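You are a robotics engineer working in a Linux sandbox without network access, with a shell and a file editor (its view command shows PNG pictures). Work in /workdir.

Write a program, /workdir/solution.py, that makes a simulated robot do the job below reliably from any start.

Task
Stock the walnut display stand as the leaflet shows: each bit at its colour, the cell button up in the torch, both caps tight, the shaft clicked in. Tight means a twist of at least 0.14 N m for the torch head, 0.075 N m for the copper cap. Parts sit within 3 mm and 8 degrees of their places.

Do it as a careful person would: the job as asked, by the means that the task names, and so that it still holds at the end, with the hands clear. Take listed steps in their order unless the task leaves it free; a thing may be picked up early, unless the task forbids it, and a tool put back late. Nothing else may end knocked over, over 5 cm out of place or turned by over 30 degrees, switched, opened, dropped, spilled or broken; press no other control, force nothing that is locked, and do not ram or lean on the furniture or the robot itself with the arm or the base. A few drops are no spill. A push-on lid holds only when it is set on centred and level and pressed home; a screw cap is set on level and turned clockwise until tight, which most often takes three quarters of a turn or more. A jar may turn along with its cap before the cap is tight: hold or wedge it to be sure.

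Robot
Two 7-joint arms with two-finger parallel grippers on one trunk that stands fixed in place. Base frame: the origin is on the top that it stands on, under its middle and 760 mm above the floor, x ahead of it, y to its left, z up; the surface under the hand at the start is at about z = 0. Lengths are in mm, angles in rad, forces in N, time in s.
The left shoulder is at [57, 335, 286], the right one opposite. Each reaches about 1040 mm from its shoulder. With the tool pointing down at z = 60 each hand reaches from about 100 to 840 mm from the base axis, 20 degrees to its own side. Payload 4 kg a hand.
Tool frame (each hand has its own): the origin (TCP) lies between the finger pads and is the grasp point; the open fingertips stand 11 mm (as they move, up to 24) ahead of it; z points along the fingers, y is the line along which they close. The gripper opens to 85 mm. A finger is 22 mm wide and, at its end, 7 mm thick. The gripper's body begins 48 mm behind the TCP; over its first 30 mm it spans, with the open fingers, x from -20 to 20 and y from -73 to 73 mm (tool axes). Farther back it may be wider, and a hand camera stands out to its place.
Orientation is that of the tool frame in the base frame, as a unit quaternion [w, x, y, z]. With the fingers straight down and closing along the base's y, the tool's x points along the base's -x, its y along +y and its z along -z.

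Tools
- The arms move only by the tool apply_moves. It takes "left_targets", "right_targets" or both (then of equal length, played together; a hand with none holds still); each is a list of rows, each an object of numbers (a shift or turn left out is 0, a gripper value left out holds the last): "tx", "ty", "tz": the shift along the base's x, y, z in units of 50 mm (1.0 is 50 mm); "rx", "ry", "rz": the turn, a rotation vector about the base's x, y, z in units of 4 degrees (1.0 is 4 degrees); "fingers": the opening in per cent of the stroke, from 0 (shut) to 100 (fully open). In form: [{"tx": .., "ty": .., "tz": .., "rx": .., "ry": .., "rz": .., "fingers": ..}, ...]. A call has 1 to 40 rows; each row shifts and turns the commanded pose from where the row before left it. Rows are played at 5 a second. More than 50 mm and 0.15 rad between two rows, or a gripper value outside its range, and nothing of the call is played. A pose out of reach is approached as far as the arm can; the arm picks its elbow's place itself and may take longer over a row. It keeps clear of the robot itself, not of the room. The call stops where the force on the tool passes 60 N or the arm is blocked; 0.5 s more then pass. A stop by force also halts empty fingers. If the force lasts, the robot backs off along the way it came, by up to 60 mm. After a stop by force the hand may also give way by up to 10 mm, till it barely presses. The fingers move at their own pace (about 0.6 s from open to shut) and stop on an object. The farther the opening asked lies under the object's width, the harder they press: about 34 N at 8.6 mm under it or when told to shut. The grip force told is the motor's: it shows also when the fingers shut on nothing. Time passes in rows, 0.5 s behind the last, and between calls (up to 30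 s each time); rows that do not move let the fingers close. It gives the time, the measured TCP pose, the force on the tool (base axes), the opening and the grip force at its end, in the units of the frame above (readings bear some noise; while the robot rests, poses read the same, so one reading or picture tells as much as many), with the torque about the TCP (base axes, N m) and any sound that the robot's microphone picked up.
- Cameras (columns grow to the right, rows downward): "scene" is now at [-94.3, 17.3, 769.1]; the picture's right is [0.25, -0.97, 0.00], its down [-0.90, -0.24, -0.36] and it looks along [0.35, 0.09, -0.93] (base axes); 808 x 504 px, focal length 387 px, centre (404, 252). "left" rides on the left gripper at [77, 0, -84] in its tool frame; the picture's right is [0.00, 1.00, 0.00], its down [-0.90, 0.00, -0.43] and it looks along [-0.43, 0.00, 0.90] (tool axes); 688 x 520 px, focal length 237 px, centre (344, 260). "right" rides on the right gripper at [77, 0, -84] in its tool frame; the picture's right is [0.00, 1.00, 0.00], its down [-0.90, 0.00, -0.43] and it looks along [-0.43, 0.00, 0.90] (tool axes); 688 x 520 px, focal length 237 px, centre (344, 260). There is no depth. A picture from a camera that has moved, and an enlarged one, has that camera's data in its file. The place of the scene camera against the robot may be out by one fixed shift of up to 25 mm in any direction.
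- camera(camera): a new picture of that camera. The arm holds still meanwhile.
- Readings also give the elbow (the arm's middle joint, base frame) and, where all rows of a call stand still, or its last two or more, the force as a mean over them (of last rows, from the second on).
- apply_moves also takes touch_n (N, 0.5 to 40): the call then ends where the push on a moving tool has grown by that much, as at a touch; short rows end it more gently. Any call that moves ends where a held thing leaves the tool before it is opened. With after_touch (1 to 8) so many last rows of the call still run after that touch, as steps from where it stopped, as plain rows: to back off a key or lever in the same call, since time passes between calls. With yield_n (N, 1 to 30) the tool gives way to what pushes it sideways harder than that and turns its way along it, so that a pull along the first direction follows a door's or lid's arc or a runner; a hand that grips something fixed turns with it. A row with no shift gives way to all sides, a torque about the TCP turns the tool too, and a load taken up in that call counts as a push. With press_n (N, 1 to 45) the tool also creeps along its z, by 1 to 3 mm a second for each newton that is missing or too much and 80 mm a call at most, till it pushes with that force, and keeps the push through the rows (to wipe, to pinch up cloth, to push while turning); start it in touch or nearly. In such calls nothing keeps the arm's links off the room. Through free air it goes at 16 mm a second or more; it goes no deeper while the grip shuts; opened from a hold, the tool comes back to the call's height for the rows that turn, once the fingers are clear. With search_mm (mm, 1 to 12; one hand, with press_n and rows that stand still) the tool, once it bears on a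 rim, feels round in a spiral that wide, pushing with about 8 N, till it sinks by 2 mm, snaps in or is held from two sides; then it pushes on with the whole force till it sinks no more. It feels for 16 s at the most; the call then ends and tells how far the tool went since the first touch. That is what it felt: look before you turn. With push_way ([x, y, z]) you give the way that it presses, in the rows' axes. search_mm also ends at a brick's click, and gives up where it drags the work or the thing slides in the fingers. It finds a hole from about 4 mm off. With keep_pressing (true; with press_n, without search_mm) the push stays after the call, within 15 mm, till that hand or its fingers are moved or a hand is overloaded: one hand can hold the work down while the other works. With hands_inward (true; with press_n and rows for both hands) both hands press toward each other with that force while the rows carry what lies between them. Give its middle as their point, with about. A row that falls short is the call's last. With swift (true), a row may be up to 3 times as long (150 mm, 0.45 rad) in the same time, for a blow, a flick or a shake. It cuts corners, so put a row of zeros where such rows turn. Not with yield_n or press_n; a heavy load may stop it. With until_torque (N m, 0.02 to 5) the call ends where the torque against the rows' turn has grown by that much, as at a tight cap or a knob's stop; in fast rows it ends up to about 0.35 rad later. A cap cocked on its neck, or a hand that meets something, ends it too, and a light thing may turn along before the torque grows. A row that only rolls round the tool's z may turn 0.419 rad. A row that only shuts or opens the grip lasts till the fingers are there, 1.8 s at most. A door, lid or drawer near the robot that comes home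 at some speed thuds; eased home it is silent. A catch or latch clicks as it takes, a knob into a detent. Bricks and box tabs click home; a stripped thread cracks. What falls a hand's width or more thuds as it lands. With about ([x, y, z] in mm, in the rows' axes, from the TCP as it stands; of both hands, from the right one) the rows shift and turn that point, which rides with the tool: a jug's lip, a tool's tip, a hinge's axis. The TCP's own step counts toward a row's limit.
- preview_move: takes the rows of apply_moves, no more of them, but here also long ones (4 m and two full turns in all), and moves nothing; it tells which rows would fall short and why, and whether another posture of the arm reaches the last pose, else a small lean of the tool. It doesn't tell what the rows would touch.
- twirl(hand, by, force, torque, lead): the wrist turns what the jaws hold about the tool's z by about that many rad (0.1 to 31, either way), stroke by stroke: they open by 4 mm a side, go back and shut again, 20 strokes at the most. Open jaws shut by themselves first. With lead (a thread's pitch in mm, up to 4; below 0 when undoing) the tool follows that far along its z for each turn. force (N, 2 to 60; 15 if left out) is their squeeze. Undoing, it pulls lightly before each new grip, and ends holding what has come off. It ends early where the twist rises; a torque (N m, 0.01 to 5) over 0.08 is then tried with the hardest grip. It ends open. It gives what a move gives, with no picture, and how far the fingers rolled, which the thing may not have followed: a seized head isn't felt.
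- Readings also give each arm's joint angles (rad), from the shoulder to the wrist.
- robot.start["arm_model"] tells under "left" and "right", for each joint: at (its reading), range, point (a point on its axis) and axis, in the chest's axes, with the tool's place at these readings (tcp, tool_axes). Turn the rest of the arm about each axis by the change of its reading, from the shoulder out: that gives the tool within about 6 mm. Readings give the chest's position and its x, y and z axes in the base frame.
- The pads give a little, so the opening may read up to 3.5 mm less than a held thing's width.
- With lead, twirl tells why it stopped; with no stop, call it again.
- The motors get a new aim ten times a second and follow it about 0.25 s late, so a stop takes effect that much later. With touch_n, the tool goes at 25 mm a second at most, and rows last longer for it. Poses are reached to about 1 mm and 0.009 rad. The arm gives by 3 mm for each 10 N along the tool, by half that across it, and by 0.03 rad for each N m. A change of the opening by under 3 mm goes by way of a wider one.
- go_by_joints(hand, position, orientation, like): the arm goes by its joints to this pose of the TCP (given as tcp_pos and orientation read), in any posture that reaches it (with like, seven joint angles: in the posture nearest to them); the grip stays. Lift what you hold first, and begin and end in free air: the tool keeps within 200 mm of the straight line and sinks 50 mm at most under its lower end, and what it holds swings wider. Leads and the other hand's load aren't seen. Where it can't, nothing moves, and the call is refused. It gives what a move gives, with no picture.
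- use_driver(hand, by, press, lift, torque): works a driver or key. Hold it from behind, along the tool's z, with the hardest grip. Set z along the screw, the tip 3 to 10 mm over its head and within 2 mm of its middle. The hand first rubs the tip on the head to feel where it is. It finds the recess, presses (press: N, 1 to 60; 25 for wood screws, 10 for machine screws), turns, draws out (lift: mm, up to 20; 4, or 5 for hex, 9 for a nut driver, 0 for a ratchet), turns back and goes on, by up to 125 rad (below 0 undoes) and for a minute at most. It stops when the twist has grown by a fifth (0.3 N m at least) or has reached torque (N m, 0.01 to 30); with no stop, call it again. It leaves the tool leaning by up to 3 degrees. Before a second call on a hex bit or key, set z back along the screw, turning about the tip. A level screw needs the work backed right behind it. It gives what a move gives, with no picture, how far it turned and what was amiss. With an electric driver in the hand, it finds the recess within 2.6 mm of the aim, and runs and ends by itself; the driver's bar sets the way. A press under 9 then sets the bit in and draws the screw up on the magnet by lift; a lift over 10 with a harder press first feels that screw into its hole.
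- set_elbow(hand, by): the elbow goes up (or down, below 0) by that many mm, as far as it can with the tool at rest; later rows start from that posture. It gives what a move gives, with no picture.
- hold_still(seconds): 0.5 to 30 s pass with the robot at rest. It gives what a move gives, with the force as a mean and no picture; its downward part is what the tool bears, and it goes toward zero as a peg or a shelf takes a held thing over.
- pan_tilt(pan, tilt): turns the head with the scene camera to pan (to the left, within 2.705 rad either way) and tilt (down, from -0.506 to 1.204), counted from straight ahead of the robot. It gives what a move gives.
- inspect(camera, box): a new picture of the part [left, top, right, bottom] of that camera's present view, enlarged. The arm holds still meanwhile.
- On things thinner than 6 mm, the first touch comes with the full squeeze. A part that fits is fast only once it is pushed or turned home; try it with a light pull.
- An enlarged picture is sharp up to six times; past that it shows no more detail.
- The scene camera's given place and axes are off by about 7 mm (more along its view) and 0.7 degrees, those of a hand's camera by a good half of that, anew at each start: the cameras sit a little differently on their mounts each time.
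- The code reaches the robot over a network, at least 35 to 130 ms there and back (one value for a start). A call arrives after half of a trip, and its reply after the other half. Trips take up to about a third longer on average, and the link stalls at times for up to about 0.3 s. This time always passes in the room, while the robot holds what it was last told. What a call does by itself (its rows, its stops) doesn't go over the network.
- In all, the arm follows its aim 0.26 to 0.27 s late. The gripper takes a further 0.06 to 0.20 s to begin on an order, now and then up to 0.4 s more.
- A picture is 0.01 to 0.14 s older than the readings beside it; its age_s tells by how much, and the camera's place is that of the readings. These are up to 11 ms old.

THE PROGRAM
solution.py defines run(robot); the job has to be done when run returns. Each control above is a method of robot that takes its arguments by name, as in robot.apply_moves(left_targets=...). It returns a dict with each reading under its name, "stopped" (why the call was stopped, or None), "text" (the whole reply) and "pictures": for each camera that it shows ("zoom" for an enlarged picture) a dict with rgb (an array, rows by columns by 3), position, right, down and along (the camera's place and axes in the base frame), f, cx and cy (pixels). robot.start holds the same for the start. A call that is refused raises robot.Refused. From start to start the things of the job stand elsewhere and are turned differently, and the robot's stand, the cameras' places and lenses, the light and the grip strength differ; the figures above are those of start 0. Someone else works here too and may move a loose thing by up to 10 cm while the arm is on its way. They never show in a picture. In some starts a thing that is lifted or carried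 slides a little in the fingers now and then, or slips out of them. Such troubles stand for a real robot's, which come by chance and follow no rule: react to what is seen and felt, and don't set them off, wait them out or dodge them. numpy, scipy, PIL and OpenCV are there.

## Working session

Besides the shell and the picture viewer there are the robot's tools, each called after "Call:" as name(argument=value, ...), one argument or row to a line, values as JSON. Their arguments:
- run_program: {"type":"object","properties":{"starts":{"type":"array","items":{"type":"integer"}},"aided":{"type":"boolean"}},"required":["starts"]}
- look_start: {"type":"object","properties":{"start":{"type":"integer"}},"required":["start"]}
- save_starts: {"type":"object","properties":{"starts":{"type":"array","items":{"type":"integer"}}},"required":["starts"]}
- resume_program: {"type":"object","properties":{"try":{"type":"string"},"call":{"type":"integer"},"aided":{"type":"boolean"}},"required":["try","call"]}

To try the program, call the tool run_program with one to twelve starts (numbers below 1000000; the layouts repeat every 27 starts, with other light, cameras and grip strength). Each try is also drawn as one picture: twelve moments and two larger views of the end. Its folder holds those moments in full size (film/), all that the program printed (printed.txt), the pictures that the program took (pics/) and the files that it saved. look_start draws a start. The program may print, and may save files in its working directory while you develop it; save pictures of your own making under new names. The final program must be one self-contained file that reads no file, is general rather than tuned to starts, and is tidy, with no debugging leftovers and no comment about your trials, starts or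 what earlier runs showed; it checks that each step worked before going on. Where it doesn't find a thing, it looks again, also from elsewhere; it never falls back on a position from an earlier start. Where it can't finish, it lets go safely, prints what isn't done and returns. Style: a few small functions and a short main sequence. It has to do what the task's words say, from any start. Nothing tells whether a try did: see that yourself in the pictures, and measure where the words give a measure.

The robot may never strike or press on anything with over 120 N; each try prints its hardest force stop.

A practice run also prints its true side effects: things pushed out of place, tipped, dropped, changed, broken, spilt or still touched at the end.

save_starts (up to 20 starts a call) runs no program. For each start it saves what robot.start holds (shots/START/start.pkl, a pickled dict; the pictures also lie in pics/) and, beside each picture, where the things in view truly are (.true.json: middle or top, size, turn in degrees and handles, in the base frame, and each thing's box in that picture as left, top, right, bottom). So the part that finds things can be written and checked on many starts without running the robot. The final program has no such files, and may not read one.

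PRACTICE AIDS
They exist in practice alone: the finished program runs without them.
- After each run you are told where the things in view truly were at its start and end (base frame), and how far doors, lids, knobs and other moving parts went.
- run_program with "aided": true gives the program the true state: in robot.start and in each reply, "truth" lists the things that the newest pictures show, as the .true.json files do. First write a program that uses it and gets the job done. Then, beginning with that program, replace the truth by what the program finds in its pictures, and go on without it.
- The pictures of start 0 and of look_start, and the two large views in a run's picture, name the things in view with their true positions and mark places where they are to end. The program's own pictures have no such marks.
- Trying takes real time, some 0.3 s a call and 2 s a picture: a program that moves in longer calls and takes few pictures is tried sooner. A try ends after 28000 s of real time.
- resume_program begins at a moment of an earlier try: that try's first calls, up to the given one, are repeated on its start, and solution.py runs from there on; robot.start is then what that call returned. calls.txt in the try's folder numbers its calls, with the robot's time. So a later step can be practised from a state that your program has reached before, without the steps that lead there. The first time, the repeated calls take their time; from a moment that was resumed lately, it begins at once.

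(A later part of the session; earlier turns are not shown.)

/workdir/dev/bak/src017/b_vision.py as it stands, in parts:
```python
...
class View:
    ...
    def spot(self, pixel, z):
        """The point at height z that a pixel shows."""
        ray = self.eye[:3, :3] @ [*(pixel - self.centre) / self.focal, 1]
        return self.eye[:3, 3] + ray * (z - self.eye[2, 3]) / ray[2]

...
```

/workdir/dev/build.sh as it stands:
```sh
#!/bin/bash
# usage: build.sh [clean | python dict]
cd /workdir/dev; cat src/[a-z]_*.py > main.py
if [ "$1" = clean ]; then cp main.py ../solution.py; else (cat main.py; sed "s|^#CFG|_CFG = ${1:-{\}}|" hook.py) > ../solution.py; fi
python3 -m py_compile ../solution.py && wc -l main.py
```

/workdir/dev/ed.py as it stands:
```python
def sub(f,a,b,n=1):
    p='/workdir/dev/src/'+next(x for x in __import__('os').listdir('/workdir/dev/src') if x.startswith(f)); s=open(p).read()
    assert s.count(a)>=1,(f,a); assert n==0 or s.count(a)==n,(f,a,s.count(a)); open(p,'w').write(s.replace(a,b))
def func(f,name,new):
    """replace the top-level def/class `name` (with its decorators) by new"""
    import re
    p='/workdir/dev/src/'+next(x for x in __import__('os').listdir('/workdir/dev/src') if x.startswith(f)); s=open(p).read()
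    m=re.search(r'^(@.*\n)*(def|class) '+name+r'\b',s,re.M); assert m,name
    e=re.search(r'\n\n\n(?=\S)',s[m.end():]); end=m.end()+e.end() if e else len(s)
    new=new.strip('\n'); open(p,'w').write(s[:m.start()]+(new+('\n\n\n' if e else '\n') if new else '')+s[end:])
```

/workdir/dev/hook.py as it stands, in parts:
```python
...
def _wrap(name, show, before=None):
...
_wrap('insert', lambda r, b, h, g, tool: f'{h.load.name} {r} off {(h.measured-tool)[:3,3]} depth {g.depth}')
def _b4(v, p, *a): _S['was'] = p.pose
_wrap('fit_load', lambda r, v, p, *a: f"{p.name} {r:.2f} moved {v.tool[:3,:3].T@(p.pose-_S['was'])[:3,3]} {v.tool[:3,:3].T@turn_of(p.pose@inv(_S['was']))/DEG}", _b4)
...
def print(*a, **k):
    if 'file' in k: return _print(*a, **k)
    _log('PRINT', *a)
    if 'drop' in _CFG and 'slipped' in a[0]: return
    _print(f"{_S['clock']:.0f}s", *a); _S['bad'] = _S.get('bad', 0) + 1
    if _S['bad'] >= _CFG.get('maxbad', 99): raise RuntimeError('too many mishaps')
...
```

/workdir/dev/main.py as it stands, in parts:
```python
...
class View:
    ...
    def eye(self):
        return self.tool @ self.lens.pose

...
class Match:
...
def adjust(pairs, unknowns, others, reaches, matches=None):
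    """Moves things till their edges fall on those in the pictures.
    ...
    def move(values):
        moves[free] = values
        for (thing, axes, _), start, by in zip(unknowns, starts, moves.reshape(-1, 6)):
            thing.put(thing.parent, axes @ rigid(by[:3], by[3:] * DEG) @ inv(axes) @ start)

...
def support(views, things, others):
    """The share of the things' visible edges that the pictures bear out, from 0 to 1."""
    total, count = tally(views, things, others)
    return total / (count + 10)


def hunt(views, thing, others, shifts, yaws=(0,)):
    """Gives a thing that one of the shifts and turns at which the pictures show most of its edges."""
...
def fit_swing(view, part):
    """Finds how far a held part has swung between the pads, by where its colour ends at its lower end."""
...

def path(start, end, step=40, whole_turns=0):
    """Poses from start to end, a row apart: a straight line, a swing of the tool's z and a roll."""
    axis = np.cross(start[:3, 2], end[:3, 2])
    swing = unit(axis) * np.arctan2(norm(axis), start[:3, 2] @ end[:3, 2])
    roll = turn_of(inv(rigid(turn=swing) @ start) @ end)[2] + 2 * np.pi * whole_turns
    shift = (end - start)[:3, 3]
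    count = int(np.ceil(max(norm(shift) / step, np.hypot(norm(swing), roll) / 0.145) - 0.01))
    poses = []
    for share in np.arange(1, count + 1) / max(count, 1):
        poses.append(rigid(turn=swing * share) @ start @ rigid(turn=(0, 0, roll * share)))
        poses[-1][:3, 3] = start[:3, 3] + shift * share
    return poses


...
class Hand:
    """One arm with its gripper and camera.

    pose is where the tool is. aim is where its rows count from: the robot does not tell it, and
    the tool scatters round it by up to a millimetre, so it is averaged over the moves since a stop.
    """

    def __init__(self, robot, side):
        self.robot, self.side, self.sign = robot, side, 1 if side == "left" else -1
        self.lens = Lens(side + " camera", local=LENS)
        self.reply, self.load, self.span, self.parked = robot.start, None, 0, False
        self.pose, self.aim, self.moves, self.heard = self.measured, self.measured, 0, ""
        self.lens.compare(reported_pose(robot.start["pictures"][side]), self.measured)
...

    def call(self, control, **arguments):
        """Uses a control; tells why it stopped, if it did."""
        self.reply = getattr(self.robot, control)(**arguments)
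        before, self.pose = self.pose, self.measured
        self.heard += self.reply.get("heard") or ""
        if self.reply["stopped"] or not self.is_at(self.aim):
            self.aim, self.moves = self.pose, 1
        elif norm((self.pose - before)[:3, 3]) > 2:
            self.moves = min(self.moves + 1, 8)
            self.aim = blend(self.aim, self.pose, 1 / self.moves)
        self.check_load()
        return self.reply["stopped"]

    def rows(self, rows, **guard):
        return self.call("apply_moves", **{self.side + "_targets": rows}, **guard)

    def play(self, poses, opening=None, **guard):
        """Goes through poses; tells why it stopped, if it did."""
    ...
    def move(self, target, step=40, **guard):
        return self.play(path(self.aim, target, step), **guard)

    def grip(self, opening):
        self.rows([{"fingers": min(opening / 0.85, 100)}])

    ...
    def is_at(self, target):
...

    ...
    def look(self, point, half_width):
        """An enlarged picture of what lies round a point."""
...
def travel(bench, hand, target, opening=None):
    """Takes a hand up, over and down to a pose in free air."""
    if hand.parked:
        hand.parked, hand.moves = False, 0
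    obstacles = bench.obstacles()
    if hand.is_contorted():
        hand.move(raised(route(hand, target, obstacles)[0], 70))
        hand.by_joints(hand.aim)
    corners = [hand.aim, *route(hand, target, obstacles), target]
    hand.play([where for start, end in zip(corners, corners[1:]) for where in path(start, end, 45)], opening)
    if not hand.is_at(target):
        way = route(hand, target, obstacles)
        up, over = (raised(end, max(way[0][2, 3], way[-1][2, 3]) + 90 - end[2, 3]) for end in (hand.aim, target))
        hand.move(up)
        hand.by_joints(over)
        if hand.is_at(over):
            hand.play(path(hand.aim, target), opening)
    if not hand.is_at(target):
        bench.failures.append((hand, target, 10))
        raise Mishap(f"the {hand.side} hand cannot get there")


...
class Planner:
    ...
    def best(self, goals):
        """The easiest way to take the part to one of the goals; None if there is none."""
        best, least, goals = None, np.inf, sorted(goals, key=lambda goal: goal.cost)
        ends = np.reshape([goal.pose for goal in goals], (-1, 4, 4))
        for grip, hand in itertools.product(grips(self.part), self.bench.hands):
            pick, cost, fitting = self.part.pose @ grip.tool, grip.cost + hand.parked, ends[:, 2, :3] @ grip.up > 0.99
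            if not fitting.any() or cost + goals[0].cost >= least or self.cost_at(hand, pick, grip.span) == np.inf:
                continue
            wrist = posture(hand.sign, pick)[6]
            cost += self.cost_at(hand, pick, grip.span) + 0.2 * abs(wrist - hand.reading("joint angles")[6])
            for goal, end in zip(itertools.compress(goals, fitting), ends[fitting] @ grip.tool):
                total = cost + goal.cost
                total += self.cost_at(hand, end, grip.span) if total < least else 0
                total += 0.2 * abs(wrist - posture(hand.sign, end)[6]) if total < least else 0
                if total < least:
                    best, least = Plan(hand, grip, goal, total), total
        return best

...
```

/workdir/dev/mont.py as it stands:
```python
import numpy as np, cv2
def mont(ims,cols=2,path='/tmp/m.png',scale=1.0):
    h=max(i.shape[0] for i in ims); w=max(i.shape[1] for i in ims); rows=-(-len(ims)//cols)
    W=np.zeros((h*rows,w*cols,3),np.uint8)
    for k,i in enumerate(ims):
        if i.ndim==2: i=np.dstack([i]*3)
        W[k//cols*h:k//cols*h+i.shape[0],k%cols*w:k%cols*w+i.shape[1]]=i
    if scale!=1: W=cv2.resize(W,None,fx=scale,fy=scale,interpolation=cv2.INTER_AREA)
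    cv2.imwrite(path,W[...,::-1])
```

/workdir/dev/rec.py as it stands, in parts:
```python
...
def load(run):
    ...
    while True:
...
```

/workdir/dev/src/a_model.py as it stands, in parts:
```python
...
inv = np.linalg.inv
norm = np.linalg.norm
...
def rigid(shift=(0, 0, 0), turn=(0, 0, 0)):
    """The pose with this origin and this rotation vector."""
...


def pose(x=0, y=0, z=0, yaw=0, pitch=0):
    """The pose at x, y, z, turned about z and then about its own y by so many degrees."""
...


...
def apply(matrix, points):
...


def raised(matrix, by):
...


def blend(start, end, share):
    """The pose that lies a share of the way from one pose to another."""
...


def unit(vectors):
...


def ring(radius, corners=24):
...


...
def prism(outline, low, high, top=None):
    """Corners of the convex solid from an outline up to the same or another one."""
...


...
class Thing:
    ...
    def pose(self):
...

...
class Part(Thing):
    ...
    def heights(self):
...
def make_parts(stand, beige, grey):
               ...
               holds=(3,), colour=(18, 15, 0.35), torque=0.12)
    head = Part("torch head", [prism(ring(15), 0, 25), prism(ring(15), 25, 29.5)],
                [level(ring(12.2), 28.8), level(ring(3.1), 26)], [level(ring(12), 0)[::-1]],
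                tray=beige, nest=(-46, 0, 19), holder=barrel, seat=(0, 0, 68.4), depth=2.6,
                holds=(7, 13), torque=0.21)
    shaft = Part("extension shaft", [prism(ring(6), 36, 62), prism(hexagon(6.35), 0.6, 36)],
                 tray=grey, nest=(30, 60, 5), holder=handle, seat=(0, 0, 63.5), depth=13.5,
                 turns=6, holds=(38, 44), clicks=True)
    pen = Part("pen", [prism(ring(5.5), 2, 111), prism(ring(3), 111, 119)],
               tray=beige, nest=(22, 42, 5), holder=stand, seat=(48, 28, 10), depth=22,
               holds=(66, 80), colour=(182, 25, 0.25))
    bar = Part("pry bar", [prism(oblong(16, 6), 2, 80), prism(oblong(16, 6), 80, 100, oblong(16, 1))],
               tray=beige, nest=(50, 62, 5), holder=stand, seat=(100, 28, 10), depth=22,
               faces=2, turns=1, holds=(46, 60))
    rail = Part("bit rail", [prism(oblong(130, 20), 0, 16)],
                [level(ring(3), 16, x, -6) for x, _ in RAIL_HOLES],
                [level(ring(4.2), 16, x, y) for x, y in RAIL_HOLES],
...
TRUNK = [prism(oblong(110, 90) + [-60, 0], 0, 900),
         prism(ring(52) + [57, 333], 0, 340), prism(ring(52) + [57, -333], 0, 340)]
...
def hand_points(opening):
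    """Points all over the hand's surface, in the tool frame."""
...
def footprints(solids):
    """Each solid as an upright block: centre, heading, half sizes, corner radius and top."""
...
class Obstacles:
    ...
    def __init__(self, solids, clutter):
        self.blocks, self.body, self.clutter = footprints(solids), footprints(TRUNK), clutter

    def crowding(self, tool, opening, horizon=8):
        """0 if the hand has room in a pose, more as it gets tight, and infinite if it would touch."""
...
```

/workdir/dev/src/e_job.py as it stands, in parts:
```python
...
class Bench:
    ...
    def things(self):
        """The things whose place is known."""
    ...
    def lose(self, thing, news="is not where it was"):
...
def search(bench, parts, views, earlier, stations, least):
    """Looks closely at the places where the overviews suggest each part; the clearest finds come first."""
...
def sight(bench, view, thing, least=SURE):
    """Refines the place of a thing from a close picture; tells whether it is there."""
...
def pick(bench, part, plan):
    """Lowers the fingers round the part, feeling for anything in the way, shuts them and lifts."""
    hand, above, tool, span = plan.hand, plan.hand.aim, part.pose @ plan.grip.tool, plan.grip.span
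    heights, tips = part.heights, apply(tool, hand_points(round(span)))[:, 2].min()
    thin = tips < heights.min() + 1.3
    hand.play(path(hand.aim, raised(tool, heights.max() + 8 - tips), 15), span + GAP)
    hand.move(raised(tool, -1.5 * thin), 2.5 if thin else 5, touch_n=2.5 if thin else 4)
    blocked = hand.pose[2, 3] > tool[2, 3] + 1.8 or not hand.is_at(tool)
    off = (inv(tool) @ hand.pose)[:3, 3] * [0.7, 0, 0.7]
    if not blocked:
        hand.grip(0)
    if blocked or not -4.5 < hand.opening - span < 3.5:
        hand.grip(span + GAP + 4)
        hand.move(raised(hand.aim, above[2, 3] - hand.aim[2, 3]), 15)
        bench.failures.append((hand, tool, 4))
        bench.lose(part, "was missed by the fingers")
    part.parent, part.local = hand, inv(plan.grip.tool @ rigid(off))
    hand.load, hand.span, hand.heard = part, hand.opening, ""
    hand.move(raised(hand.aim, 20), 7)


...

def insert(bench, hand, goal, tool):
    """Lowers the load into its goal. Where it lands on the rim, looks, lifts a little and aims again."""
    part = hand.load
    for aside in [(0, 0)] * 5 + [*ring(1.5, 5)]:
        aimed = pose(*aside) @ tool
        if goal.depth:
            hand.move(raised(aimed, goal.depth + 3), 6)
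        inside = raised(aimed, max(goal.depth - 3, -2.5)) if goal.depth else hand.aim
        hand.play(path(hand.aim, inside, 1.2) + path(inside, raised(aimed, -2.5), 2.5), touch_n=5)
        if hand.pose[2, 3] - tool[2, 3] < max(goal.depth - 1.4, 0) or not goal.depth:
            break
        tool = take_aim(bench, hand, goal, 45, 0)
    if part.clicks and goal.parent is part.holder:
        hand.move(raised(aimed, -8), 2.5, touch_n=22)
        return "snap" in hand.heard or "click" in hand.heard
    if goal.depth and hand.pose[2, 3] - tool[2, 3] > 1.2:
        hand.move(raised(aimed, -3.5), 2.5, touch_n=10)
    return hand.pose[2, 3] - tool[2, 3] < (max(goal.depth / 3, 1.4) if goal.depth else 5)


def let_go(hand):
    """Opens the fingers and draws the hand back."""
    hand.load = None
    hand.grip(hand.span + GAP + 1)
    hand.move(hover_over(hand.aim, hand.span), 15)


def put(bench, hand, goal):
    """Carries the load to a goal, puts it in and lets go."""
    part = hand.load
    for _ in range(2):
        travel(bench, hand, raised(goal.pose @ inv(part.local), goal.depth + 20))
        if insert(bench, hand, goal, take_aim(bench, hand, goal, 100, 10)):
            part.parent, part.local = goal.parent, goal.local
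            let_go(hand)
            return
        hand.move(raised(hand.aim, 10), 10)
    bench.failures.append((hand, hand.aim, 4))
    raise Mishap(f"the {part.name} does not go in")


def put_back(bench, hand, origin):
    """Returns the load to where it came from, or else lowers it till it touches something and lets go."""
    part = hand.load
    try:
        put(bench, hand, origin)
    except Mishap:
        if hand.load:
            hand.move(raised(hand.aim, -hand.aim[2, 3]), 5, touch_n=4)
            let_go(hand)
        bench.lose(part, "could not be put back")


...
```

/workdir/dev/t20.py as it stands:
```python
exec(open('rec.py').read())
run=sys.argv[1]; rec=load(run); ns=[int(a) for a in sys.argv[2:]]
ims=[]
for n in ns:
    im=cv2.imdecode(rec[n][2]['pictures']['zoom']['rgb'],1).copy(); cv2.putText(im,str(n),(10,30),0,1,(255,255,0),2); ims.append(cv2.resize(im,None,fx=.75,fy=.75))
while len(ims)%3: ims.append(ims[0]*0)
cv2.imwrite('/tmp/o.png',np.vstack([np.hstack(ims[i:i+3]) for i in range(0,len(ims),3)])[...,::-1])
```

```bash
cd /workdir/runs; for s in 63 65 0; do echo == $s; grep 'TRIAL\|plan_move \(copper cap \|torch head\)' 021_start$s/log.txt | sed -E 's/np.float64\(([^)]*)\)/\1/g; s/^\[[^]]*\] //; s/TRIAL //; s/copper |torch //' | cut -c1-130; grep UNDO 021_start$s/log.txt | sed -E 's/^\[[^]]*\] UNDO//' | tr '\n' ';'; echo; done; grep -h "search_mm" 021_start63/log.txt | sed 's/.*j7//' | cut -c1-260 | head -4
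```

```text
== 63
plan_move cap right cost 5.3 pick(271.4,-247.4,48.5 z>-105 t152.0 r0) put(271.1,15.6,87.8 z>-108 t152.0 r0) span 20.0 to copper ca
cap m_peck e 1.1 [(1.4, True, 0.5)] 6s
cap m_search e 1.1 [(3.5, False, 5.5), (0.8, True, 1.4)] 30s
cap m_drag e 0.9 [(3.5, False, 6.5), (1.5, True, 0.5)] 21s
cap m_peck e 0.6 [(3.6, False, 6.0), (1.4, True, 0.0)] 19s
cap m_search e 0.7 [(3.7, False, 6.6), (1.0, True, 1.0)] 29s
cap m_drag e 1.2 [(3.3, False, 5.8), (1.3, True, 0.4)] 22s
cap m_peck e 1.0 [(3.5, False, 5.7), (3.4, False, 6.2), (1.2, True, 0.2)] 33s
cap m_search e 0.7 [(3.6, False, 5.8), (1.4, True, 0.8)] 29s
cap m_drag e 0.9 [(3.2, False, 5.8), (1.2, True, 0.8)] 22s
plan_move head right cost 3.9 pick(275.9,-205.3,51.6 z>-135 t165.0 r0) put(224.9,100.5,111.0 z>-123 t165.0 r0) span 30.0 to torch 
head m_peck e 1.1 [(1.4, True, -0.1)] 6s
head m_search e 0.9 [(2.0, False, 5.1), (-0.2, True, 0.4)] 30s
head m_drag e 0.6 [(1.5, False, 6.3), (-0.7, True, 1.5)] 23s
head m_peck e 0.8 [(1.6, False, 5.0), (-0.6, True, 0.9)] 20s
head m_search e 1.0 [(-0.5, True, 1.7)] 6s
head m_drag e 0.8 [(1.3, False, 7.1), (-0.7, True, 1.9)] 22s
head m_peck e 1.0 [(1.7, False, 5.7), (1.7, False, 5.9), (-0.4, True, 1.9)] 34s
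head m_search e 0.9 [(-0.3, True, 2.1)] 6s
head m_drag e 0.6 [(1.8, False, 6.4), (-0.4, True, 1.3)] 22s
 30 False 6.1; 30 False 5.5; 30 False 6.9; 30 False 6.4; 30 False 5.5; 30 False 4.9; 30 False 5.8; 30 False 6.6; 30 False 5.7; 30 False 5.1; 30 False 5.8; 30 False 5.4; 30 False 5.9; 30 False 6.0; 30 False 6.2; 30 False 5.6; 30 False 6.0; 30 False 6.4;
== 65
plan_move cap left cost 5.5 pick(219.3,-257.0,46.2 y119.8 t180.0) put(210.5,-28.6,85.5 y111.2 t180.0) span 20.0 to copper capsule 
cap m_peck e 0.6 [(0.1, True, 1.8)] 6s
cap m_search e 0.5 [(2.0, False, 5.8), (-0.8, False, 6.1), (-0.5, True, 0.7)] 55s
cap m_drag e 0.9 [(-2.0, False, 6.4), (-2.1, True, 0.8)] 23s
cap m_peck e 1.0 [(-2.6, False, 5.6), (-2.4, False, 6.2), (-1.6, False, 5.8)] 34s
cap m_search e 1.2 [(-1.8, False, 6.4), (-3.1, True, 0.7)] 32s
cap m_drag e 0.6 [(-3.0, False, 5.9), (-2.3, True, 0.9)] 22s
cap m_peck e 1.0 [(-2.4, False, 5.7), (-1.9, False, 6.2), (-1.8, False, 5.6)] 34s
cap m_search e 0.7 [(-2.9, False, 6.3), (-3.9, False, 6.2), (-2.1, True, 1.4)] 52s
cap m_drag e 0.7 [(-2.5, False, 5.5), (-2.8, False, 5.8), (-3.0, False, 6.2)] 39s
plan_move head left cost 3.9 pick(223.0,-209.1,49.6 y59.9 t180.0) put(230.2,71.8,109.0 y63.7 t180.0) span 30.0 to torch barrel dro
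head m_peck e 1.3 [(2.2, False, 5.8), (0.2, True, 0.3)] 19s
head m_search e 1.4 [(3.2, False, 5.5), (1.5, True, 0.3)] 29s
head m_drag e 1.3 [(3.9, False, 5.5), (2.1, True, 0.6)] 21s
head m_peck e 1.0 [(3.9, True, 0.9)] 5s
head m_search e 1.1 [(4.6, False, 6.0), (2.8, False, 6.4), (1.7, True, 1.0)] 53s
head m_drag e 0.9 [(1.9, True, 1.4)] 6s
head m_peck e 1.1 [(2.0, True, 0.8)] 5s
head m_search e 1.3 [(4.4, False, 6.0), (1.3, True, 3.2)] 29s
head m_drag e 0.5 [(4.2, False, 6.0), (2.1, True, 0.6)] 20s
 30 False 5.8; 30 True 0.2; 60 False 6.7; 30 False 6.8; 30 False 6.0; 30 False 5.8; 30 False 6.2; 30 False 6.2; 30 False 5.3; 30 False 6.1; 30 False 6.2; 30 False 6.4; 30 False 6.3; 30 False 6.0; 30 False 5.2; 30 False 7.0;
== 0
plan_move cap right cost 4.8 pick(271.9,-197.6,48.5 z>-105 t152.0 r0) put(279.4,24.2,87.8 z>-108 t152.0 r0) span 20.0 to copper ca
cap m_peck e 1.1 [(3.1, False, 6.6), (1.1, True, 0.6)] 21s
cap m_search e 1.1 [(3.4, False, 5.8), (0.4, True, 1.4)] 32s
cap m_drag e 1.3 [(3.1, False, 5.7), (1.6, True, 0.9)] 23s
cap m_peck e 1.2 [(3.9, False, 6.8), (3.8, False, 6.1), (4.1, False, 7.1)] 34s
cap m_search e 0.8 [(3.7, False, 5.8), (0.6, True, 1.2)] 31s
cap m_drag e 1.0 [(0.9, True, 1.2)] 6s
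cap m_peck e 1.0 [(3.4, False, 5.5), (1.2, True, 1.6)] 20s
cap m_search e 1.2 [(3.1, False, 6.7), (0.2, True, 1.1)] 31s
cap m_drag e 1.1 [(2.5, False, 5.5), (2.1, False, 6.2), (0.6, True, 1.1)] 40s
plan_move head right cost 3.6 pick(275.3,-155.3,51.6 z>-120 t165.0 r0) put(284.1,120.7,111.0 z>-123 t165.0 r0) span 30.0 to torch 
head m_peck e 0.7 [(1.9, False, 6.4), (0.0, True, 0.8)] 21s
head m_search e 0.6 [(2.1, False, 5.4), (-0.9, True, 1.0)] 32s
head m_drag e 0.6 [(1.2, False, 6.3), (-0.7, True, 2.0)] 24s
head m_peck e 0.7 [(-0.7, True, 1.0)] 7s
head m_search e 0.5 [(1.4, False, 5.6), (-2.0, True, 1.3)] 32s
head m_drag e 1.4 [(-1.6, True, 0.3)] 6s
head m_peck e 0.7 [(1.0, False, 6.6), (-0.9, True, 0.7)] 21s
head m_search e 1.0 [(1.1, False, 6.0), (-1.4, True, 0.7)] 32s
head m_drag e 1.4 [(1.0, False, 6.2), (-0.9, True, 1.0)] 24s
 30 False 6.2; 30 False 5.6; 30 False 6.4; 30 False 6.6; 30 False 5.9; 30 False 5.8; 30 False 5.7; 30 False 6.7; 30 False 6.3; 30 False 5.5; 30 False 6.2; 30 False 6.3; 30 False 6.3; 30 False 5.1; 30 False 6.5; 30 False 5.9; 30 False 6.3;
 0.0 the right tool went since the first touch: [1.7, -3.9, -2.2]
 0.0 the right tool went since the first touch: [-1.2, -3.8, -2.3]
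 0.1 the right tool went since the first touch: [1.1, 2.1, -2.5]
 -0.3 the right tool went since the first touch: [-0.3, 3.6, -2.1]
```

```bash
cd /workdir/dev; W=170 ./lg 021_start65 112 190 | grep 'search\|TRIAL\|fit_load\|fit_sw' | sed -E 's/np.float64//g' | cut -c1-210; python3 - <<'E'
import re,subprocess
l=open('/workdir/runs/021_start65/log.txt').read().split('\n')
ns=[int(x[1:4]) for x in l if 'fit_load copper cap' in x][1:7]; print(ns)
subprocess.run(['python3','t20.py','021_start65',*map(str,ns)])
E
```

```text
[131 274.3] fit_load copper cap 0.52 moved [-0.58 -0.04 0.02] [0.07 0.16 0. ]
[133 275.9] fit_load copper cap 0.52 moved [-0.2 -0.02 0.08] [0.03 0.37 0. ]
[138 281.7] TRIAL copper cap m_peck e 0.6 [((0.1),True,(1.8))]
[145 289.0] fit_load copper cap 0.46 moved [-0.47 -0.02 0.04] [ 0. 0.45 -0. ]
[153 314.8] l 3 {'press_n': 10,'search_mm': 5} [210.2,-27.7,84.6] F [4.8,-5.9,5.4] o 19.6 j7 0.6 the left tool went since the first touch: [-1.8,2.0,-1.4]
[161 339.1] l 3 {'press_n': 10,'search_mm': 5} [211.9,-29.9,83.1] F [-1.2,0.7,8.6] o 19.6 j7 0.6 the left tool went since the first touch: [-0.8,-0.5,-3.5]
[166 344.3] TRIAL copper cap m_search e 0.5 [((2.0),False,(5.8)),((-0.8),False,(6.1)),((-0.5),True,(0.7))]
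[177 357.4] fit_load copper cap 0.15 moved [-0.57 0.1 -0.04] [-0.04 -0.15 0. ]
[190 380.0] TRIAL copper cap m_drag e 0.9 [((-2.0),False,(6.4)),((-2.1),True,(0.8))]
[131, 133, 145, 177, 197, 216]
```

View /tmp/o.png

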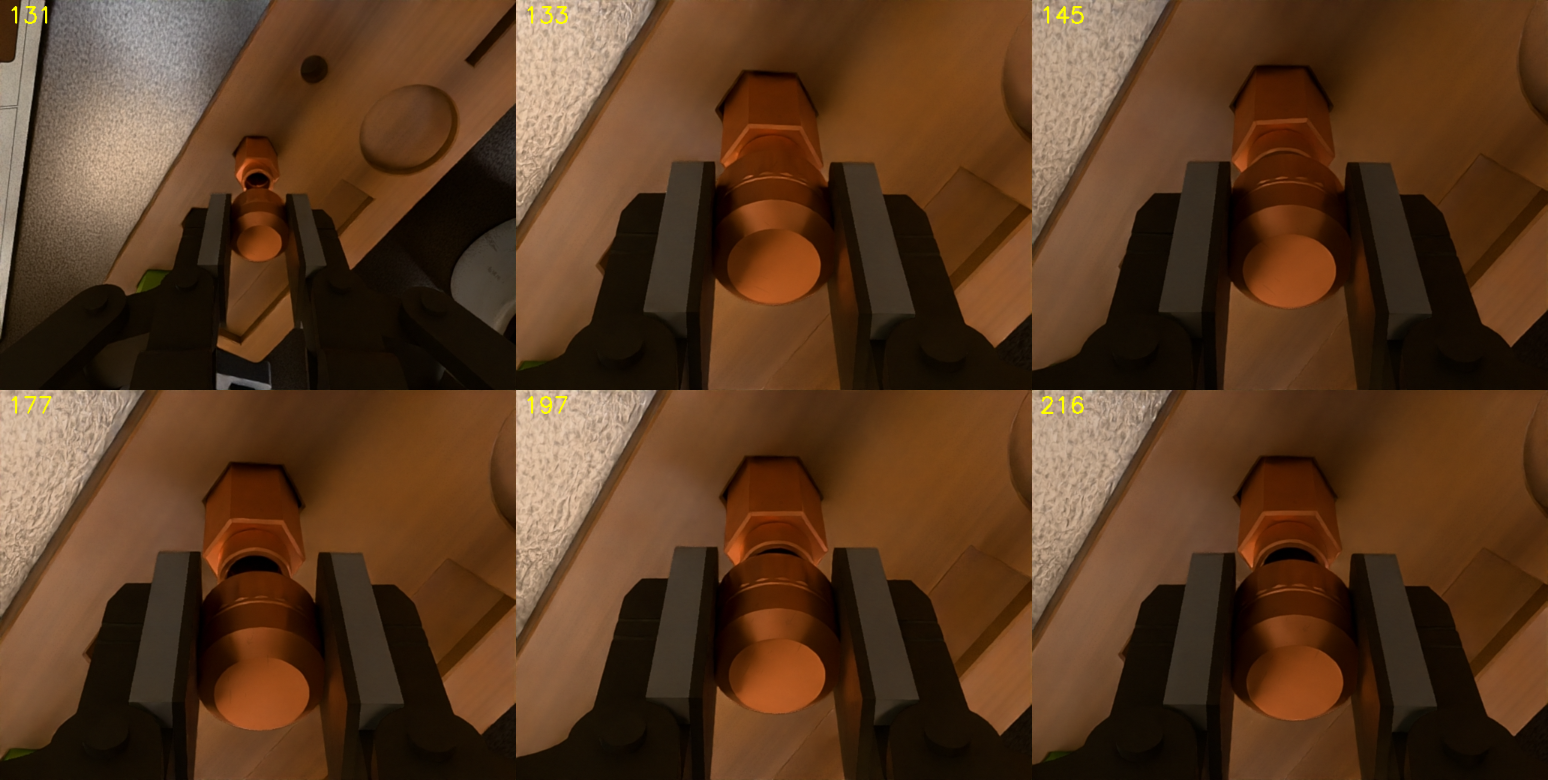

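```bash
cd /workdir/dev; cat > a.py <<'E'
exec(open('rec.py').read())
out=[]; idle=[]
for run in ('020_start61','020_start63','020_start65','020_start55'):
    rec=load(run)
    for side in ('left','right'):
        cmd=np.zeros(3); seg=[]
        def flush():
            global seg
            if len(seg)>=4:
                E=np.array([s[0] for s in seg]); L=np.array([s[1] for s in seg]); w=1/(1+(L/14)**2); m=w@E/w.sum()
                out.extend((l,*(e-m),o) for l,e,o in zip(L,E,[s[2] for s in seg]))
            seg=[]
        other=0
        for name,kw,r in rec[1:]:
            if name in('inspect','preview_move'): continue
            if side+'_targets' in kw:
                rows=kw[side+'_targets']; d=np.array([[q.get(k,0) for k in('tx','ty','tz')] for q in rows])*50
                if r['stopped'] or 'out of reach' in r['text'] or 'press_n' in kw: flush(); continue
                cmd=cmd+d.sum(0)
                if norm(d[-1])>.5: seg.append((np.array(r[side+'_tcp_pos'])-cmd,norm(d[-1]),other)); other=0
            elif kw.get('hand')==side: flush()
            elif r['stopped']: other=1
out=np.array(out)
for a,b in((0,4),(4,8),(8,16),(16,30),(30,40),(40,60)):
    s=(out[:,0]>=a)&(out[:,0]<b); print(a,b,s.sum(),out[s,1:4].std(0),np.abs(out[s,1:4]).max(0) if s.any() else 0)
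print('after other stop',out[out[:,4]>0,1:4].std(0),(out[:,4]>0).sum())
E
python3 a.py
```

```text
0 4 33 [0.4  0.53 2.13] [0.78 1.5  7.12]
4 8 210 [0.49 0.49 0.63] [1.78 2.73 5.45]
8 16 124 [0.6  0.48 0.65] [1.95 1.78 1.83]
16 30 65 [0.74 0.66 0.82] [2.16 1.77 2.7 ]
30 40 155 [0.92 0.92 1.  ] [2.71 3.05 3.57]
40 60 18 [0.9  0.77 0.78] [2.37 2.2  2.22]
after other stop [0.56 1.09 1.2 ] 16
```

```bash
cd /workdir/runs; cat 017_*/log.txt 020_*/log.txt | python3 -c "
import sys,re,collections
d=collections.defaultdict(list); c=collections.Counter(); n=collections.defaultdict(list)
for l in sys.stdin:
    m=re.search(r'fit_load ([a-z ]+) \d',l)
    if m: c[m[1]]+=1
    m=re.search(r'insert ([a-z ]+) (True|False) off \[([^\]]+)\] depth ([\d.]+)',l)
    if m:
        k='bit' if m[1].endswith(' bit') else m[1]
        if float(m[4])>0: d[k].append(round(float(m[3].split()[2]),1)); n[k].append(c[m[1]]-1)
        c[m[1]]=0
for k in d: print(k,sorted(d[k]) if k!='bit' else sorted(d[k])[::6],'pecks',sorted(collections.Counter(n[k]).items()))
"
```

```text
torch barrel [-0.5, -0.2, -0.2, -0.1, 0.0, -0.0, 0.1, 0.1, 0.1, 0.2, 0.2, 0.2, 0.3, 1.0, 2.2, 2.9, 21.5, 21.7] pecks [(0, 15), (1, 1), (10, 2)]
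driver handle [-3.3, -0.0, 0.2, 0.4, 0.6, 1.5, 1.7, 1.9, 2.1, 2.2, 2.7, 3.0] pecks [(0, 10), (1, 2)]
copper capsule [-0.5, -0.3, -0.1, 0.2, 0.3, 0.3, 0.3, 0.4, 0.4, 0.5, 1.0] pecks [(0, 10), (1, 1)]
cell [-3.4, -2.9, -2.9, -2.7, -2.7, -2.5, -2.3, -2.0, -1.7, -1.6, -1.0, 1.1] pecks [(0, 10), (1, 2)]
copper cap [0.1, 0.1, 0.6, 0.7, 0.7, 0.8, 0.8, 0.9, 0.9, 1.1, 1.7, 1.7, 2.6, 2.7] pecks [(0, 4), (1, 1), (2, 1), (4, 2), (5, 1), (6, 1), (10, 4)]
torch head [-2.1, -1.4, 0.1, 0.2, 0.2, 0.2, 0.3, 0.4, 0.5, 0.6, 1.1, 1.2, 2.4, 3.4] pecks [(0, 7), (1, 2), (2, 1), (4, 1), (9, 1), (10, 2)]
extension shaft [-1.0, -0.9, -0.6, -0.5, -0.5, -0.4, -0.3, -0.3, -0.2, -0.1, 1.4] pecks [(0, 11)]
pen [-0.1, 0.0, -0.0, 0.1, 0.1, 0.3, 0.3, 0.5, 1.4, 3.3, 9.7, 31.2, 31.4] pecks [(0, 11), (10, 2)]
pry bar [-0.3, -0.2, -0.2, -0.1, -0.0, 0.1, 0.2, 0.3, 0.3, 0.4] pecks [(0, 10)]
bit rail [-0.7, -0.3, -0.2, -0.0, 0.1, 0.3, 0.3, 0.4, 0.5, 0.7] pecks [(0, 8), (1, 2)]
bit [-0.8, -0.5, -0.4, -0.2, -0.1, -0.1, 0.1, 0.2, 0.3, 0.5] pecks [(0, 48), (1, 9), (2, 2), (9, 1)]
compass [-1.2, 0.0, 0.0, 0.1, 0.2, 0.3, 0.4, 0.4, 0.5] pecks [(0, 9)]
token [-0.4, -0.4, -0.3, -0.2, 0.1, 0.3, 0.5, 0.5, 0.9] pecks [(0, 8), (1, 1)]
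```

```bash
cd /workdir/dev; grep -n '===== pen' ../runs/020_start55/log.txt; F='take_aim\|^<\|^During\|^Runt'; n=$(grep '===== pen' ../runs/020_start55/log.txt | cut -c2-4); W=170 ./lg 020_start55 $n $((n+19)) | grep -v "$F"; python3 - <<E
import subprocess
l=open('/workdir/runs/020_start55/log.txt').read().split('\n')
ns=[int(x[1:4]) for x in l if "support ['pen']" in x][:1]+[int(x[1:4]) for x in l if 'fit_load pen' in x][:2]; print(ns)
subprocess.run(['python3','t20.py','020_start55',*map(str,ns)])
E
```

```text
668:[544 1186.3] ===== pen
[544 1186.3] refit extension shaft 0.31 (284.6,36.7,73.5 y-80.9 t0.0)
[544 1186.3] ===== pen
[545 1192.7] l 18 [289.3,520.3,330.1] F [0.0,0.3,0.4] o 21.5 j7 1.2 
[547 1192.7] plan_move pen right cost 3.1 pick(318.1,-278.9,97.4 z>150 t165.0 r180) put(293.2,-61.2,102.4 z>-177 t165.0 r180) span 11.0 to stand drop 0
[548 1196.7] r 15 [318.8,-279.1,167.3] F [0.5,0.4,-0.1] o 39.8 j7 2.2 
[550 1196.7] slide beige tray 0.55 (273.2,-254.8,0.0 y-89.9 t0.0)
[550 1196.7] support ['pen'] 0.36
[550 1196.7] refit pen 0.49 (321.5,-279.0,5.0 y-91.0 t0.0)
[552 1196.7] plan_move pen right cost 2.4 pick(324.1,-281.7,97.4 z>134 t165.0 r180) put(293.1,-62.1,102.4 z>168 t165.0 r180) span 11.0 to stand drop 0
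[553 1199.5] r 2 [325.2,-282.6,166.7] F [0.2,0.3,0.5] o 39.8 j7 2.0 
[555 1199.5] slide beige tray 0.53 (273.4,-255.0,0.0 y-90.0 t0.0)
[555 1199.5] support ['pen'] 0.28
[555 1199.5] refit pen 0.28 (327.3,-282.3,5.0 y-89.9 t0.0)
[556 1201.6] r 1 [324.0,-281.2,158.8] F [-0.1,-0.2,0.0] o 20.2 j7 2.0 
[557 1204.8] r 13 {'touch_n': 4} [324.3,-281.4,97.5] F [-0.3,0.2,0.9] o 20.2 j7 1.9 
[558 1205.8] r 1 [323.8,-281.5,97.7] F [-1.1,-1.1,0.5] o 10.7 j7 1.9 
[559 1207.0] r 3 [324.7,-280.9,117.9] F [0.2,-0.2,-0.1] o 10.7 j7 2.0 
[560 1210.4] r 13 [292.6,-62.4,143.2] F [-0.1,-0.1,-1.0] o 10.7 j7 1.8 
[561 1210.4] slide stand 0.64 (259.5,-14.9,0.0 y-87.0 t0.0)
[561 1210.4] fit_load pen 0.57 moved [ 2.47 0.25 -9.39] [-0.05 -0.28 -0.01]
[562 1212.4] r 5 [294.7,-62.1,124.4] F [-0.1,-2.2,17.6] o 10.7 j7 1.8 
[563 1213.9] r 20 {'touch_n': 5} [294.6,-61.7,124.7] F [-0.4,0.0,1.3] o 10.7 j7 1.8 @ 4: TOUCH
[550, 561, 564]
```

View /tmp/o.png

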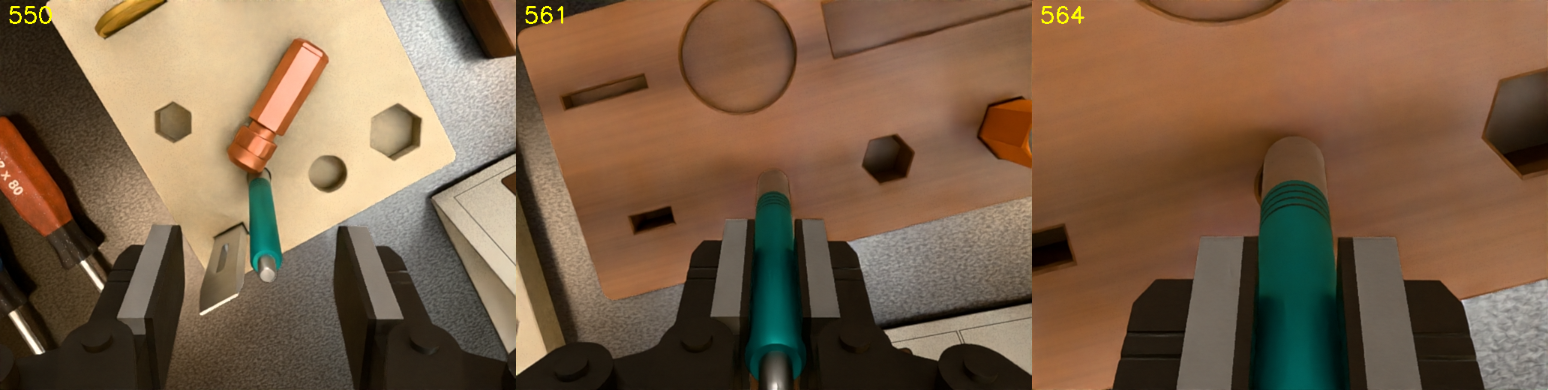

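```bash
cd /workdir/dev; python3 - <<'E'
from ed import *
sub('a','[prism(ring(5.5), 2, 111), prism(ring(3), 111, 119)]','[prism(ring(5.5), 29, 111), prism(ring(5.5), 2, 29), prism(ring(3), 111, 119)]')
sub('a','''        self.blocks, self.body, self.clutter = footprints(solids), footprints(TRUNK), clutter
''','''        self.blocks, self.body, self.clutter = footprints(solids), footprints(TRUNK), clutter
        self.body[:, 5] += 14   # the berth that the robot gives itself
''')
func('b','fit_load','''
def fit_load(view, part, others):
    """Fits a held part that may have slid down, or swung a little, between the pads."""
    before, across = part.local, view.tool[:3, 1]
    along = unit([0, 0, 1] - across[2] * across)
    axes = rigid(view.tool[:3, 3])
    axes[:3, :3] = np.c_[np.cross(across, along), across, along]
    gripped = part.heights.max() - apply(view.tool, hand_points(view.opening))[:, 2].min()

    def fit(spread):
        adjust([(view, part)], [(part, axes, (0.4, 0.2, spread, 0.2, 0.4, 0))], others, (1.2, 0.8))
        return support([view], [part], others)

    score = fit(0.2)
    steady, part.local = blend(before, part.local, 0.6), before
    hunt([view], part, others, np.outer(np.arange(4, -np.clip(gripped, 4, 45), -0.5), along))
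    if fit(1) < score + 0.1:
        part.local = steady
    return support([view], [part], others)
''')
sub('c','''    the tool scatters round it by up to a millimetre, so it is averaged over the moves since a stop.''',
'''    the tool scatters round it, the more so after long rows, so it is averaged over the moves since a stop.''')
sub('c','''    def call(self, control, **arguments):
        """Uses a control; tells why it stopped, if it did."""''','''    def call(self, control, stride=20, **arguments):
        """Uses a control that ends with a step of about that stride; tells why it stopped, if it did."""''')
sub('c','''            self.moves = min(self.moves + 1, 8)
            self.aim = blend(self.aim, self.pose, 1 / self.moves)''','''            weight = 1 / (1 + (stride / 20) ** 2)
            self.moves = min(self.moves + weight, 8)
            self.aim = blend(self.aim, self.pose, weight / self.moves)''')
sub('c','''        return self.call("apply_moves", **{self.side + "_targets": rows}, **guard)''','''        stride = 50 * norm([rows[-1].get(key, 0) for key in ("tx", "ty", "tz")])
        return self.call("apply_moves", stride, **{self.side + "_targets": rows}, **guard)''')
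sub('c','hand.parked, hand.moves = False, 0','hand.parked, hand.moves = False, 0.2')
sub('c','''    if hand.load:
        points = np.vstack([points, apply(hand.load.local, hand.load.corners)])
''','''    if hand.load:
        slid = raised(hand.pose @ hand.load.local, 10 - SLIDE)
        points = np.vstack([points, apply(inv(hand.pose) @ slid, hand.load.corners)])
''')
sub('c','''def path(start, end''','''SLIDE = 33  # how far a load may slide down between the pads on its way


def path(start, end''')
sub('d','''            pick, cost, fitting = self.part.pose @ grip.tool, grip.cost + hand.parked, ends[:, 2, :3] @ grip.up > 0.99
''','''            pick, cost, fitting = self.part.pose @ grip.tool, grip.cost + hand.parked, ends[:, 2, :3] @ grip.up > 0.9
''')
sub('d','''                total = cost + goal.cost
''','''                total = cost + goal.cost + 300 * (1 - goal.pose[2, :3] @ grip.up)
''')
sub('e','''    hand.move(raised(tool, -1.5 * thin), 2.5 if thin else 5, touch_n=2.5 if thin else 4)
    blocked = hand.pose[2, 3] > tool[2, 3] + 1.8 or not hand.is_at(tool)
''','''    touched = hand.move(raised(tool, -1.5 * thin), 2.5 if thin else 5, touch_n=2.5 if thin else 4)
    blocked = touched and hand.pose[2, 3] > tool[2, 3] + 1.8 or not hand.is_at(tool)
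''')
func('e','take_aim','''
def take_aim(bench, hand, goal, touching):
    """Looks at the load and the goal together; gives the tool's pose that puts the one in the other."""
    mouth = apply(goal.pose, hand.load.centre)
    mouth[2] = apply(goal.pose, hand.load.corners)[:, 2].min() + goal.depth
    view = hand.look(raised(rigid(mouth), 8 if touching else 18)[:3, 3], 50 if touching else 100)
    if goal.parent and unit(view.eye[:3, 3] - mouth)[2] > 0.5:
        board = goal.parent.parent or goal.parent
        if not touching and not sight(bench, view, board):
            bench.lose(board)
        if goal.parent is not board:
            sight(bench, view, goal.parent)
    fit_load(view, hand.load, bench.things())
    if touching:
        fit_swing(view, hand.load)
    return goal.pose @ inv(hand.load.local)
''')
sub('e',"hand.look(raised(rigid(mouth), 8 if touching else 18)[:3, 3], 50 if touching else 100)","hand.look(mouth + [0, 0, 8], 50) if touching else hand.look(mouth + [0, 0, 18], 100)")
func('e','insert','''
def insert(bench, hand, goal, tool):
    """Lowers the load into its goal. Where it lands on the rim, looks, lifts a little and aims again."""
    part = hand.load
    for aside in [(0, 0)] * 5 + [*ring(1.5, 5)]:
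        aimed = pose(*aside) @ tool
        inside = raised(aimed, max(goal.depth - 3, -2.5))
        if not hand.move(raised(aimed, goal.depth + 3), 5, touch_n=5):
            hand.play(path(hand.aim, inside, 1.2) + path(inside, raised(aimed, -2.5 if goal.drop else -7), 2.5),
                      touch_n=5)
        if hand.pose[2, 3] - tool[2, 3] < goal.depth - 1.4 or not goal.depth:
            break
        tool = take_aim(bench, hand, goal, True)
    if part.clicks and goal.parent is part.holder:
        hand.move(raised(hand.aim, -8 - goal.depth), 2.5, touch_n=22)
        return "snap" in hand.heard or "click" in hand.heard
    if goal.depth and hand.pose[2, 3] - tool[2, 3] > 1.2:
        hand.move(raised(aimed, -3.5), 2.5, touch_n=10)
    return hand.pose[2, 3] - tool[2, 3] < (goal.depth / 3 if goal.depth else 5)


def is_caught(hand):
    """Whether a cap has taken its thread: lifted off the rim, it is then still held from the side."""
    lifted = raised(hand.aim, 5.5)
    hand.move(lifted)
    held = hand.move(lifted @ pose(y=6), 2, touch_n=3)
    hand.move(lifted)
    return bool(held)


def set_on(bench, hand, goal, tool):
    """Lowers a cap on its neck. Where it lands on the rim, rubs it lightly round till the thread catches."""
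    turns = np.arange(32)
    spiral = np.minimum(1 + turns / 8, 4.5) * np.exp(0.9j * turns)
    for attempt in range(4):
        hand.move(raised(tool, goal.depth + 3), 5, touch_n=5) or hand.move(raised(tool, -7), 1.2, touch_n=4)
        if attempt:
            pressed = raised(hand.aim, -1.2)
            hand.play([pose(spot.real, spot.imag) @ pressed for spot in spiral] + [pressed])
        if is_caught(hand):
            return bool(hand.move(raised(tool, -7), 2, touch_n=4))
        tool = take_aim(bench, hand, goal, True)
    return False
''')
sub('e','''    part = hand.load
    for _ in range(2):
        travel(bench, hand, raised(goal.pose @ inv(part.local), goal.depth + 20))
        if insert(bench, hand, goal, take_aim(bench, hand, goal, 100, 10)):''','''    part = hand.load
    lower = set_on if part.torque and goal.parent is part.holder else insert
    for _ in range(2):
        travel(bench, hand, raised(goal.pose @ inv(part.local), goal.depth + SLIDE))
        if lower(bench, hand, goal, take_aim(bench, hand, goal, False)):''')
s=open('hook.py').read()
s=s.replace("def _b4(","_wrap('set_on', lambda r, b, h, g, tool: f'{h.load.name} {r} off {(h.measured-tool)[:3,3]}')\ndef _b4(")
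open('hook.py','w').write(s)
E
grep -n 'Goal(' src/*.py; ./build.sh "{'maxbad':10}"; cat t4.py; python3 t18.py 020s65:576:17
```

```text
src/d_plan.py:145:        return [Goal(part.holder, pose(*part.seat) @ pose(yaw=360 * k / part.turns), *way)
src/d_plan.py:162:                    yield Goal(None, where, cost=slender ** 2 / 8)
src/d_plan.py:163:        yield Goal(part.tray, pose(*part.nest), 19 - apply(pose(*part.nest), part.corners)[:, 2].min())
src/d_plan.py:172:            goals += [Goal(rest.parent, rest.local @ pose(yaw=yaw), rest.depth, cost=cost)
src/e_job.py:473:    origin = Goal(part.parent, part.local, sunk * (sunk > 1))
1961 main.py
# offline planning check on all true layouts
import sys,pickle,time
exec(open('/workdir/solution.py').read())
TR=pickle.load(open('truth.pkl','rb'))
NM={'torch barrel':'torch barrel','driver handle':'driver handle','copper capsule':'copper capsule','cell':'purple cell'}
class R: pass
def setup(n):
    r=R(); r.start=pickle.load(open(f'/workdir/shots/{n}/start.pkl','rb')); b=Bench(r); T=TR[n]; b.clutter=b.clutter*0
    f=lambda k: pose(*T[k]['centre'][:2],yaw=T[k]['yaw'])
    b.stand.local=f('walnut display stand'); b.trays[0].local=f('brass compass')@pose(34,56); b.trays[1].local=f('bit rail')@pose(0,63)
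    b.leaflet.local=pose(*(np.round((b.trays[0].local[:2,3]+[107,255]-[30,0])/50)*50+[30,0]),yaw=-90)
    for p in b.parts[:4]:
        t=T[NM[p.name]]
        if t['tilt']>30: p.put(None,pose(*t['centre'][:2],p.size[1]/2,t['yaw']+90,90)@pose(yaw=90,z=-p.size[2]/2))
        elif t['foot_top_z'][0]==5: p.parent,p.local=p.tray,pose(*p.nest)
        else: p.put(None,f(NM[p.name]))
    return b
make_room=lambda b,h: None
Hand.can_reach=lambda s,t: True
def chain(b,p):
    o=''
    for k in range(5):
        try: pl=plan_move(b,p)
        except Mishap: o+='NONE'; break
        L=[np.arccos(-(e@pl.grip.tool)[2,2])/DEG for e in (p.pose,pl.goal.pose)]
        o+=f"{pl.hand.side[0]}{L[0]:.0f}"+(f"/{L[1]:.0f}" if abs(L[0]-L[1])>1 else '')+(f'[{pl.cost:.0f}]' if pl.cost>12 else '')+('d' if pl.goal.cost==8 else '')
        for h in b.hands: h.parked=h is not pl.hand
        pl.hand.reply={**pl.hand.reply,pl.hand.side+'_joint angles':posture(pl.hand.sign,pl.goal.pose@pl.grip.tool)}
        p.parent,p.local=pl.goal.parent,pl.goal.local
        if p.parent is p.holder: return o
        o+='>'+('nest' if p.parent else f'{p.middle[:2].round().astype(int)}u{p.upset(p.pose[2])}')+'>'
    p.parent,p.local=p.holder,pose(*p.seat); return o
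if __name__=='__main__':
  for n in map(int,sys.argv[1:]):
    b=setup(n); t=time.time()
    _print(n,' '.join(chain(b,p) for p in b.parts),round(time.time()-t))
token right cost 22.0 pick(165.2,-277.1,57.6 z>-90 t138.0 r-180) put(138.7,-113.3,77.1 z>-101 t153.0 r180) span 4.0 to stand 1s
```

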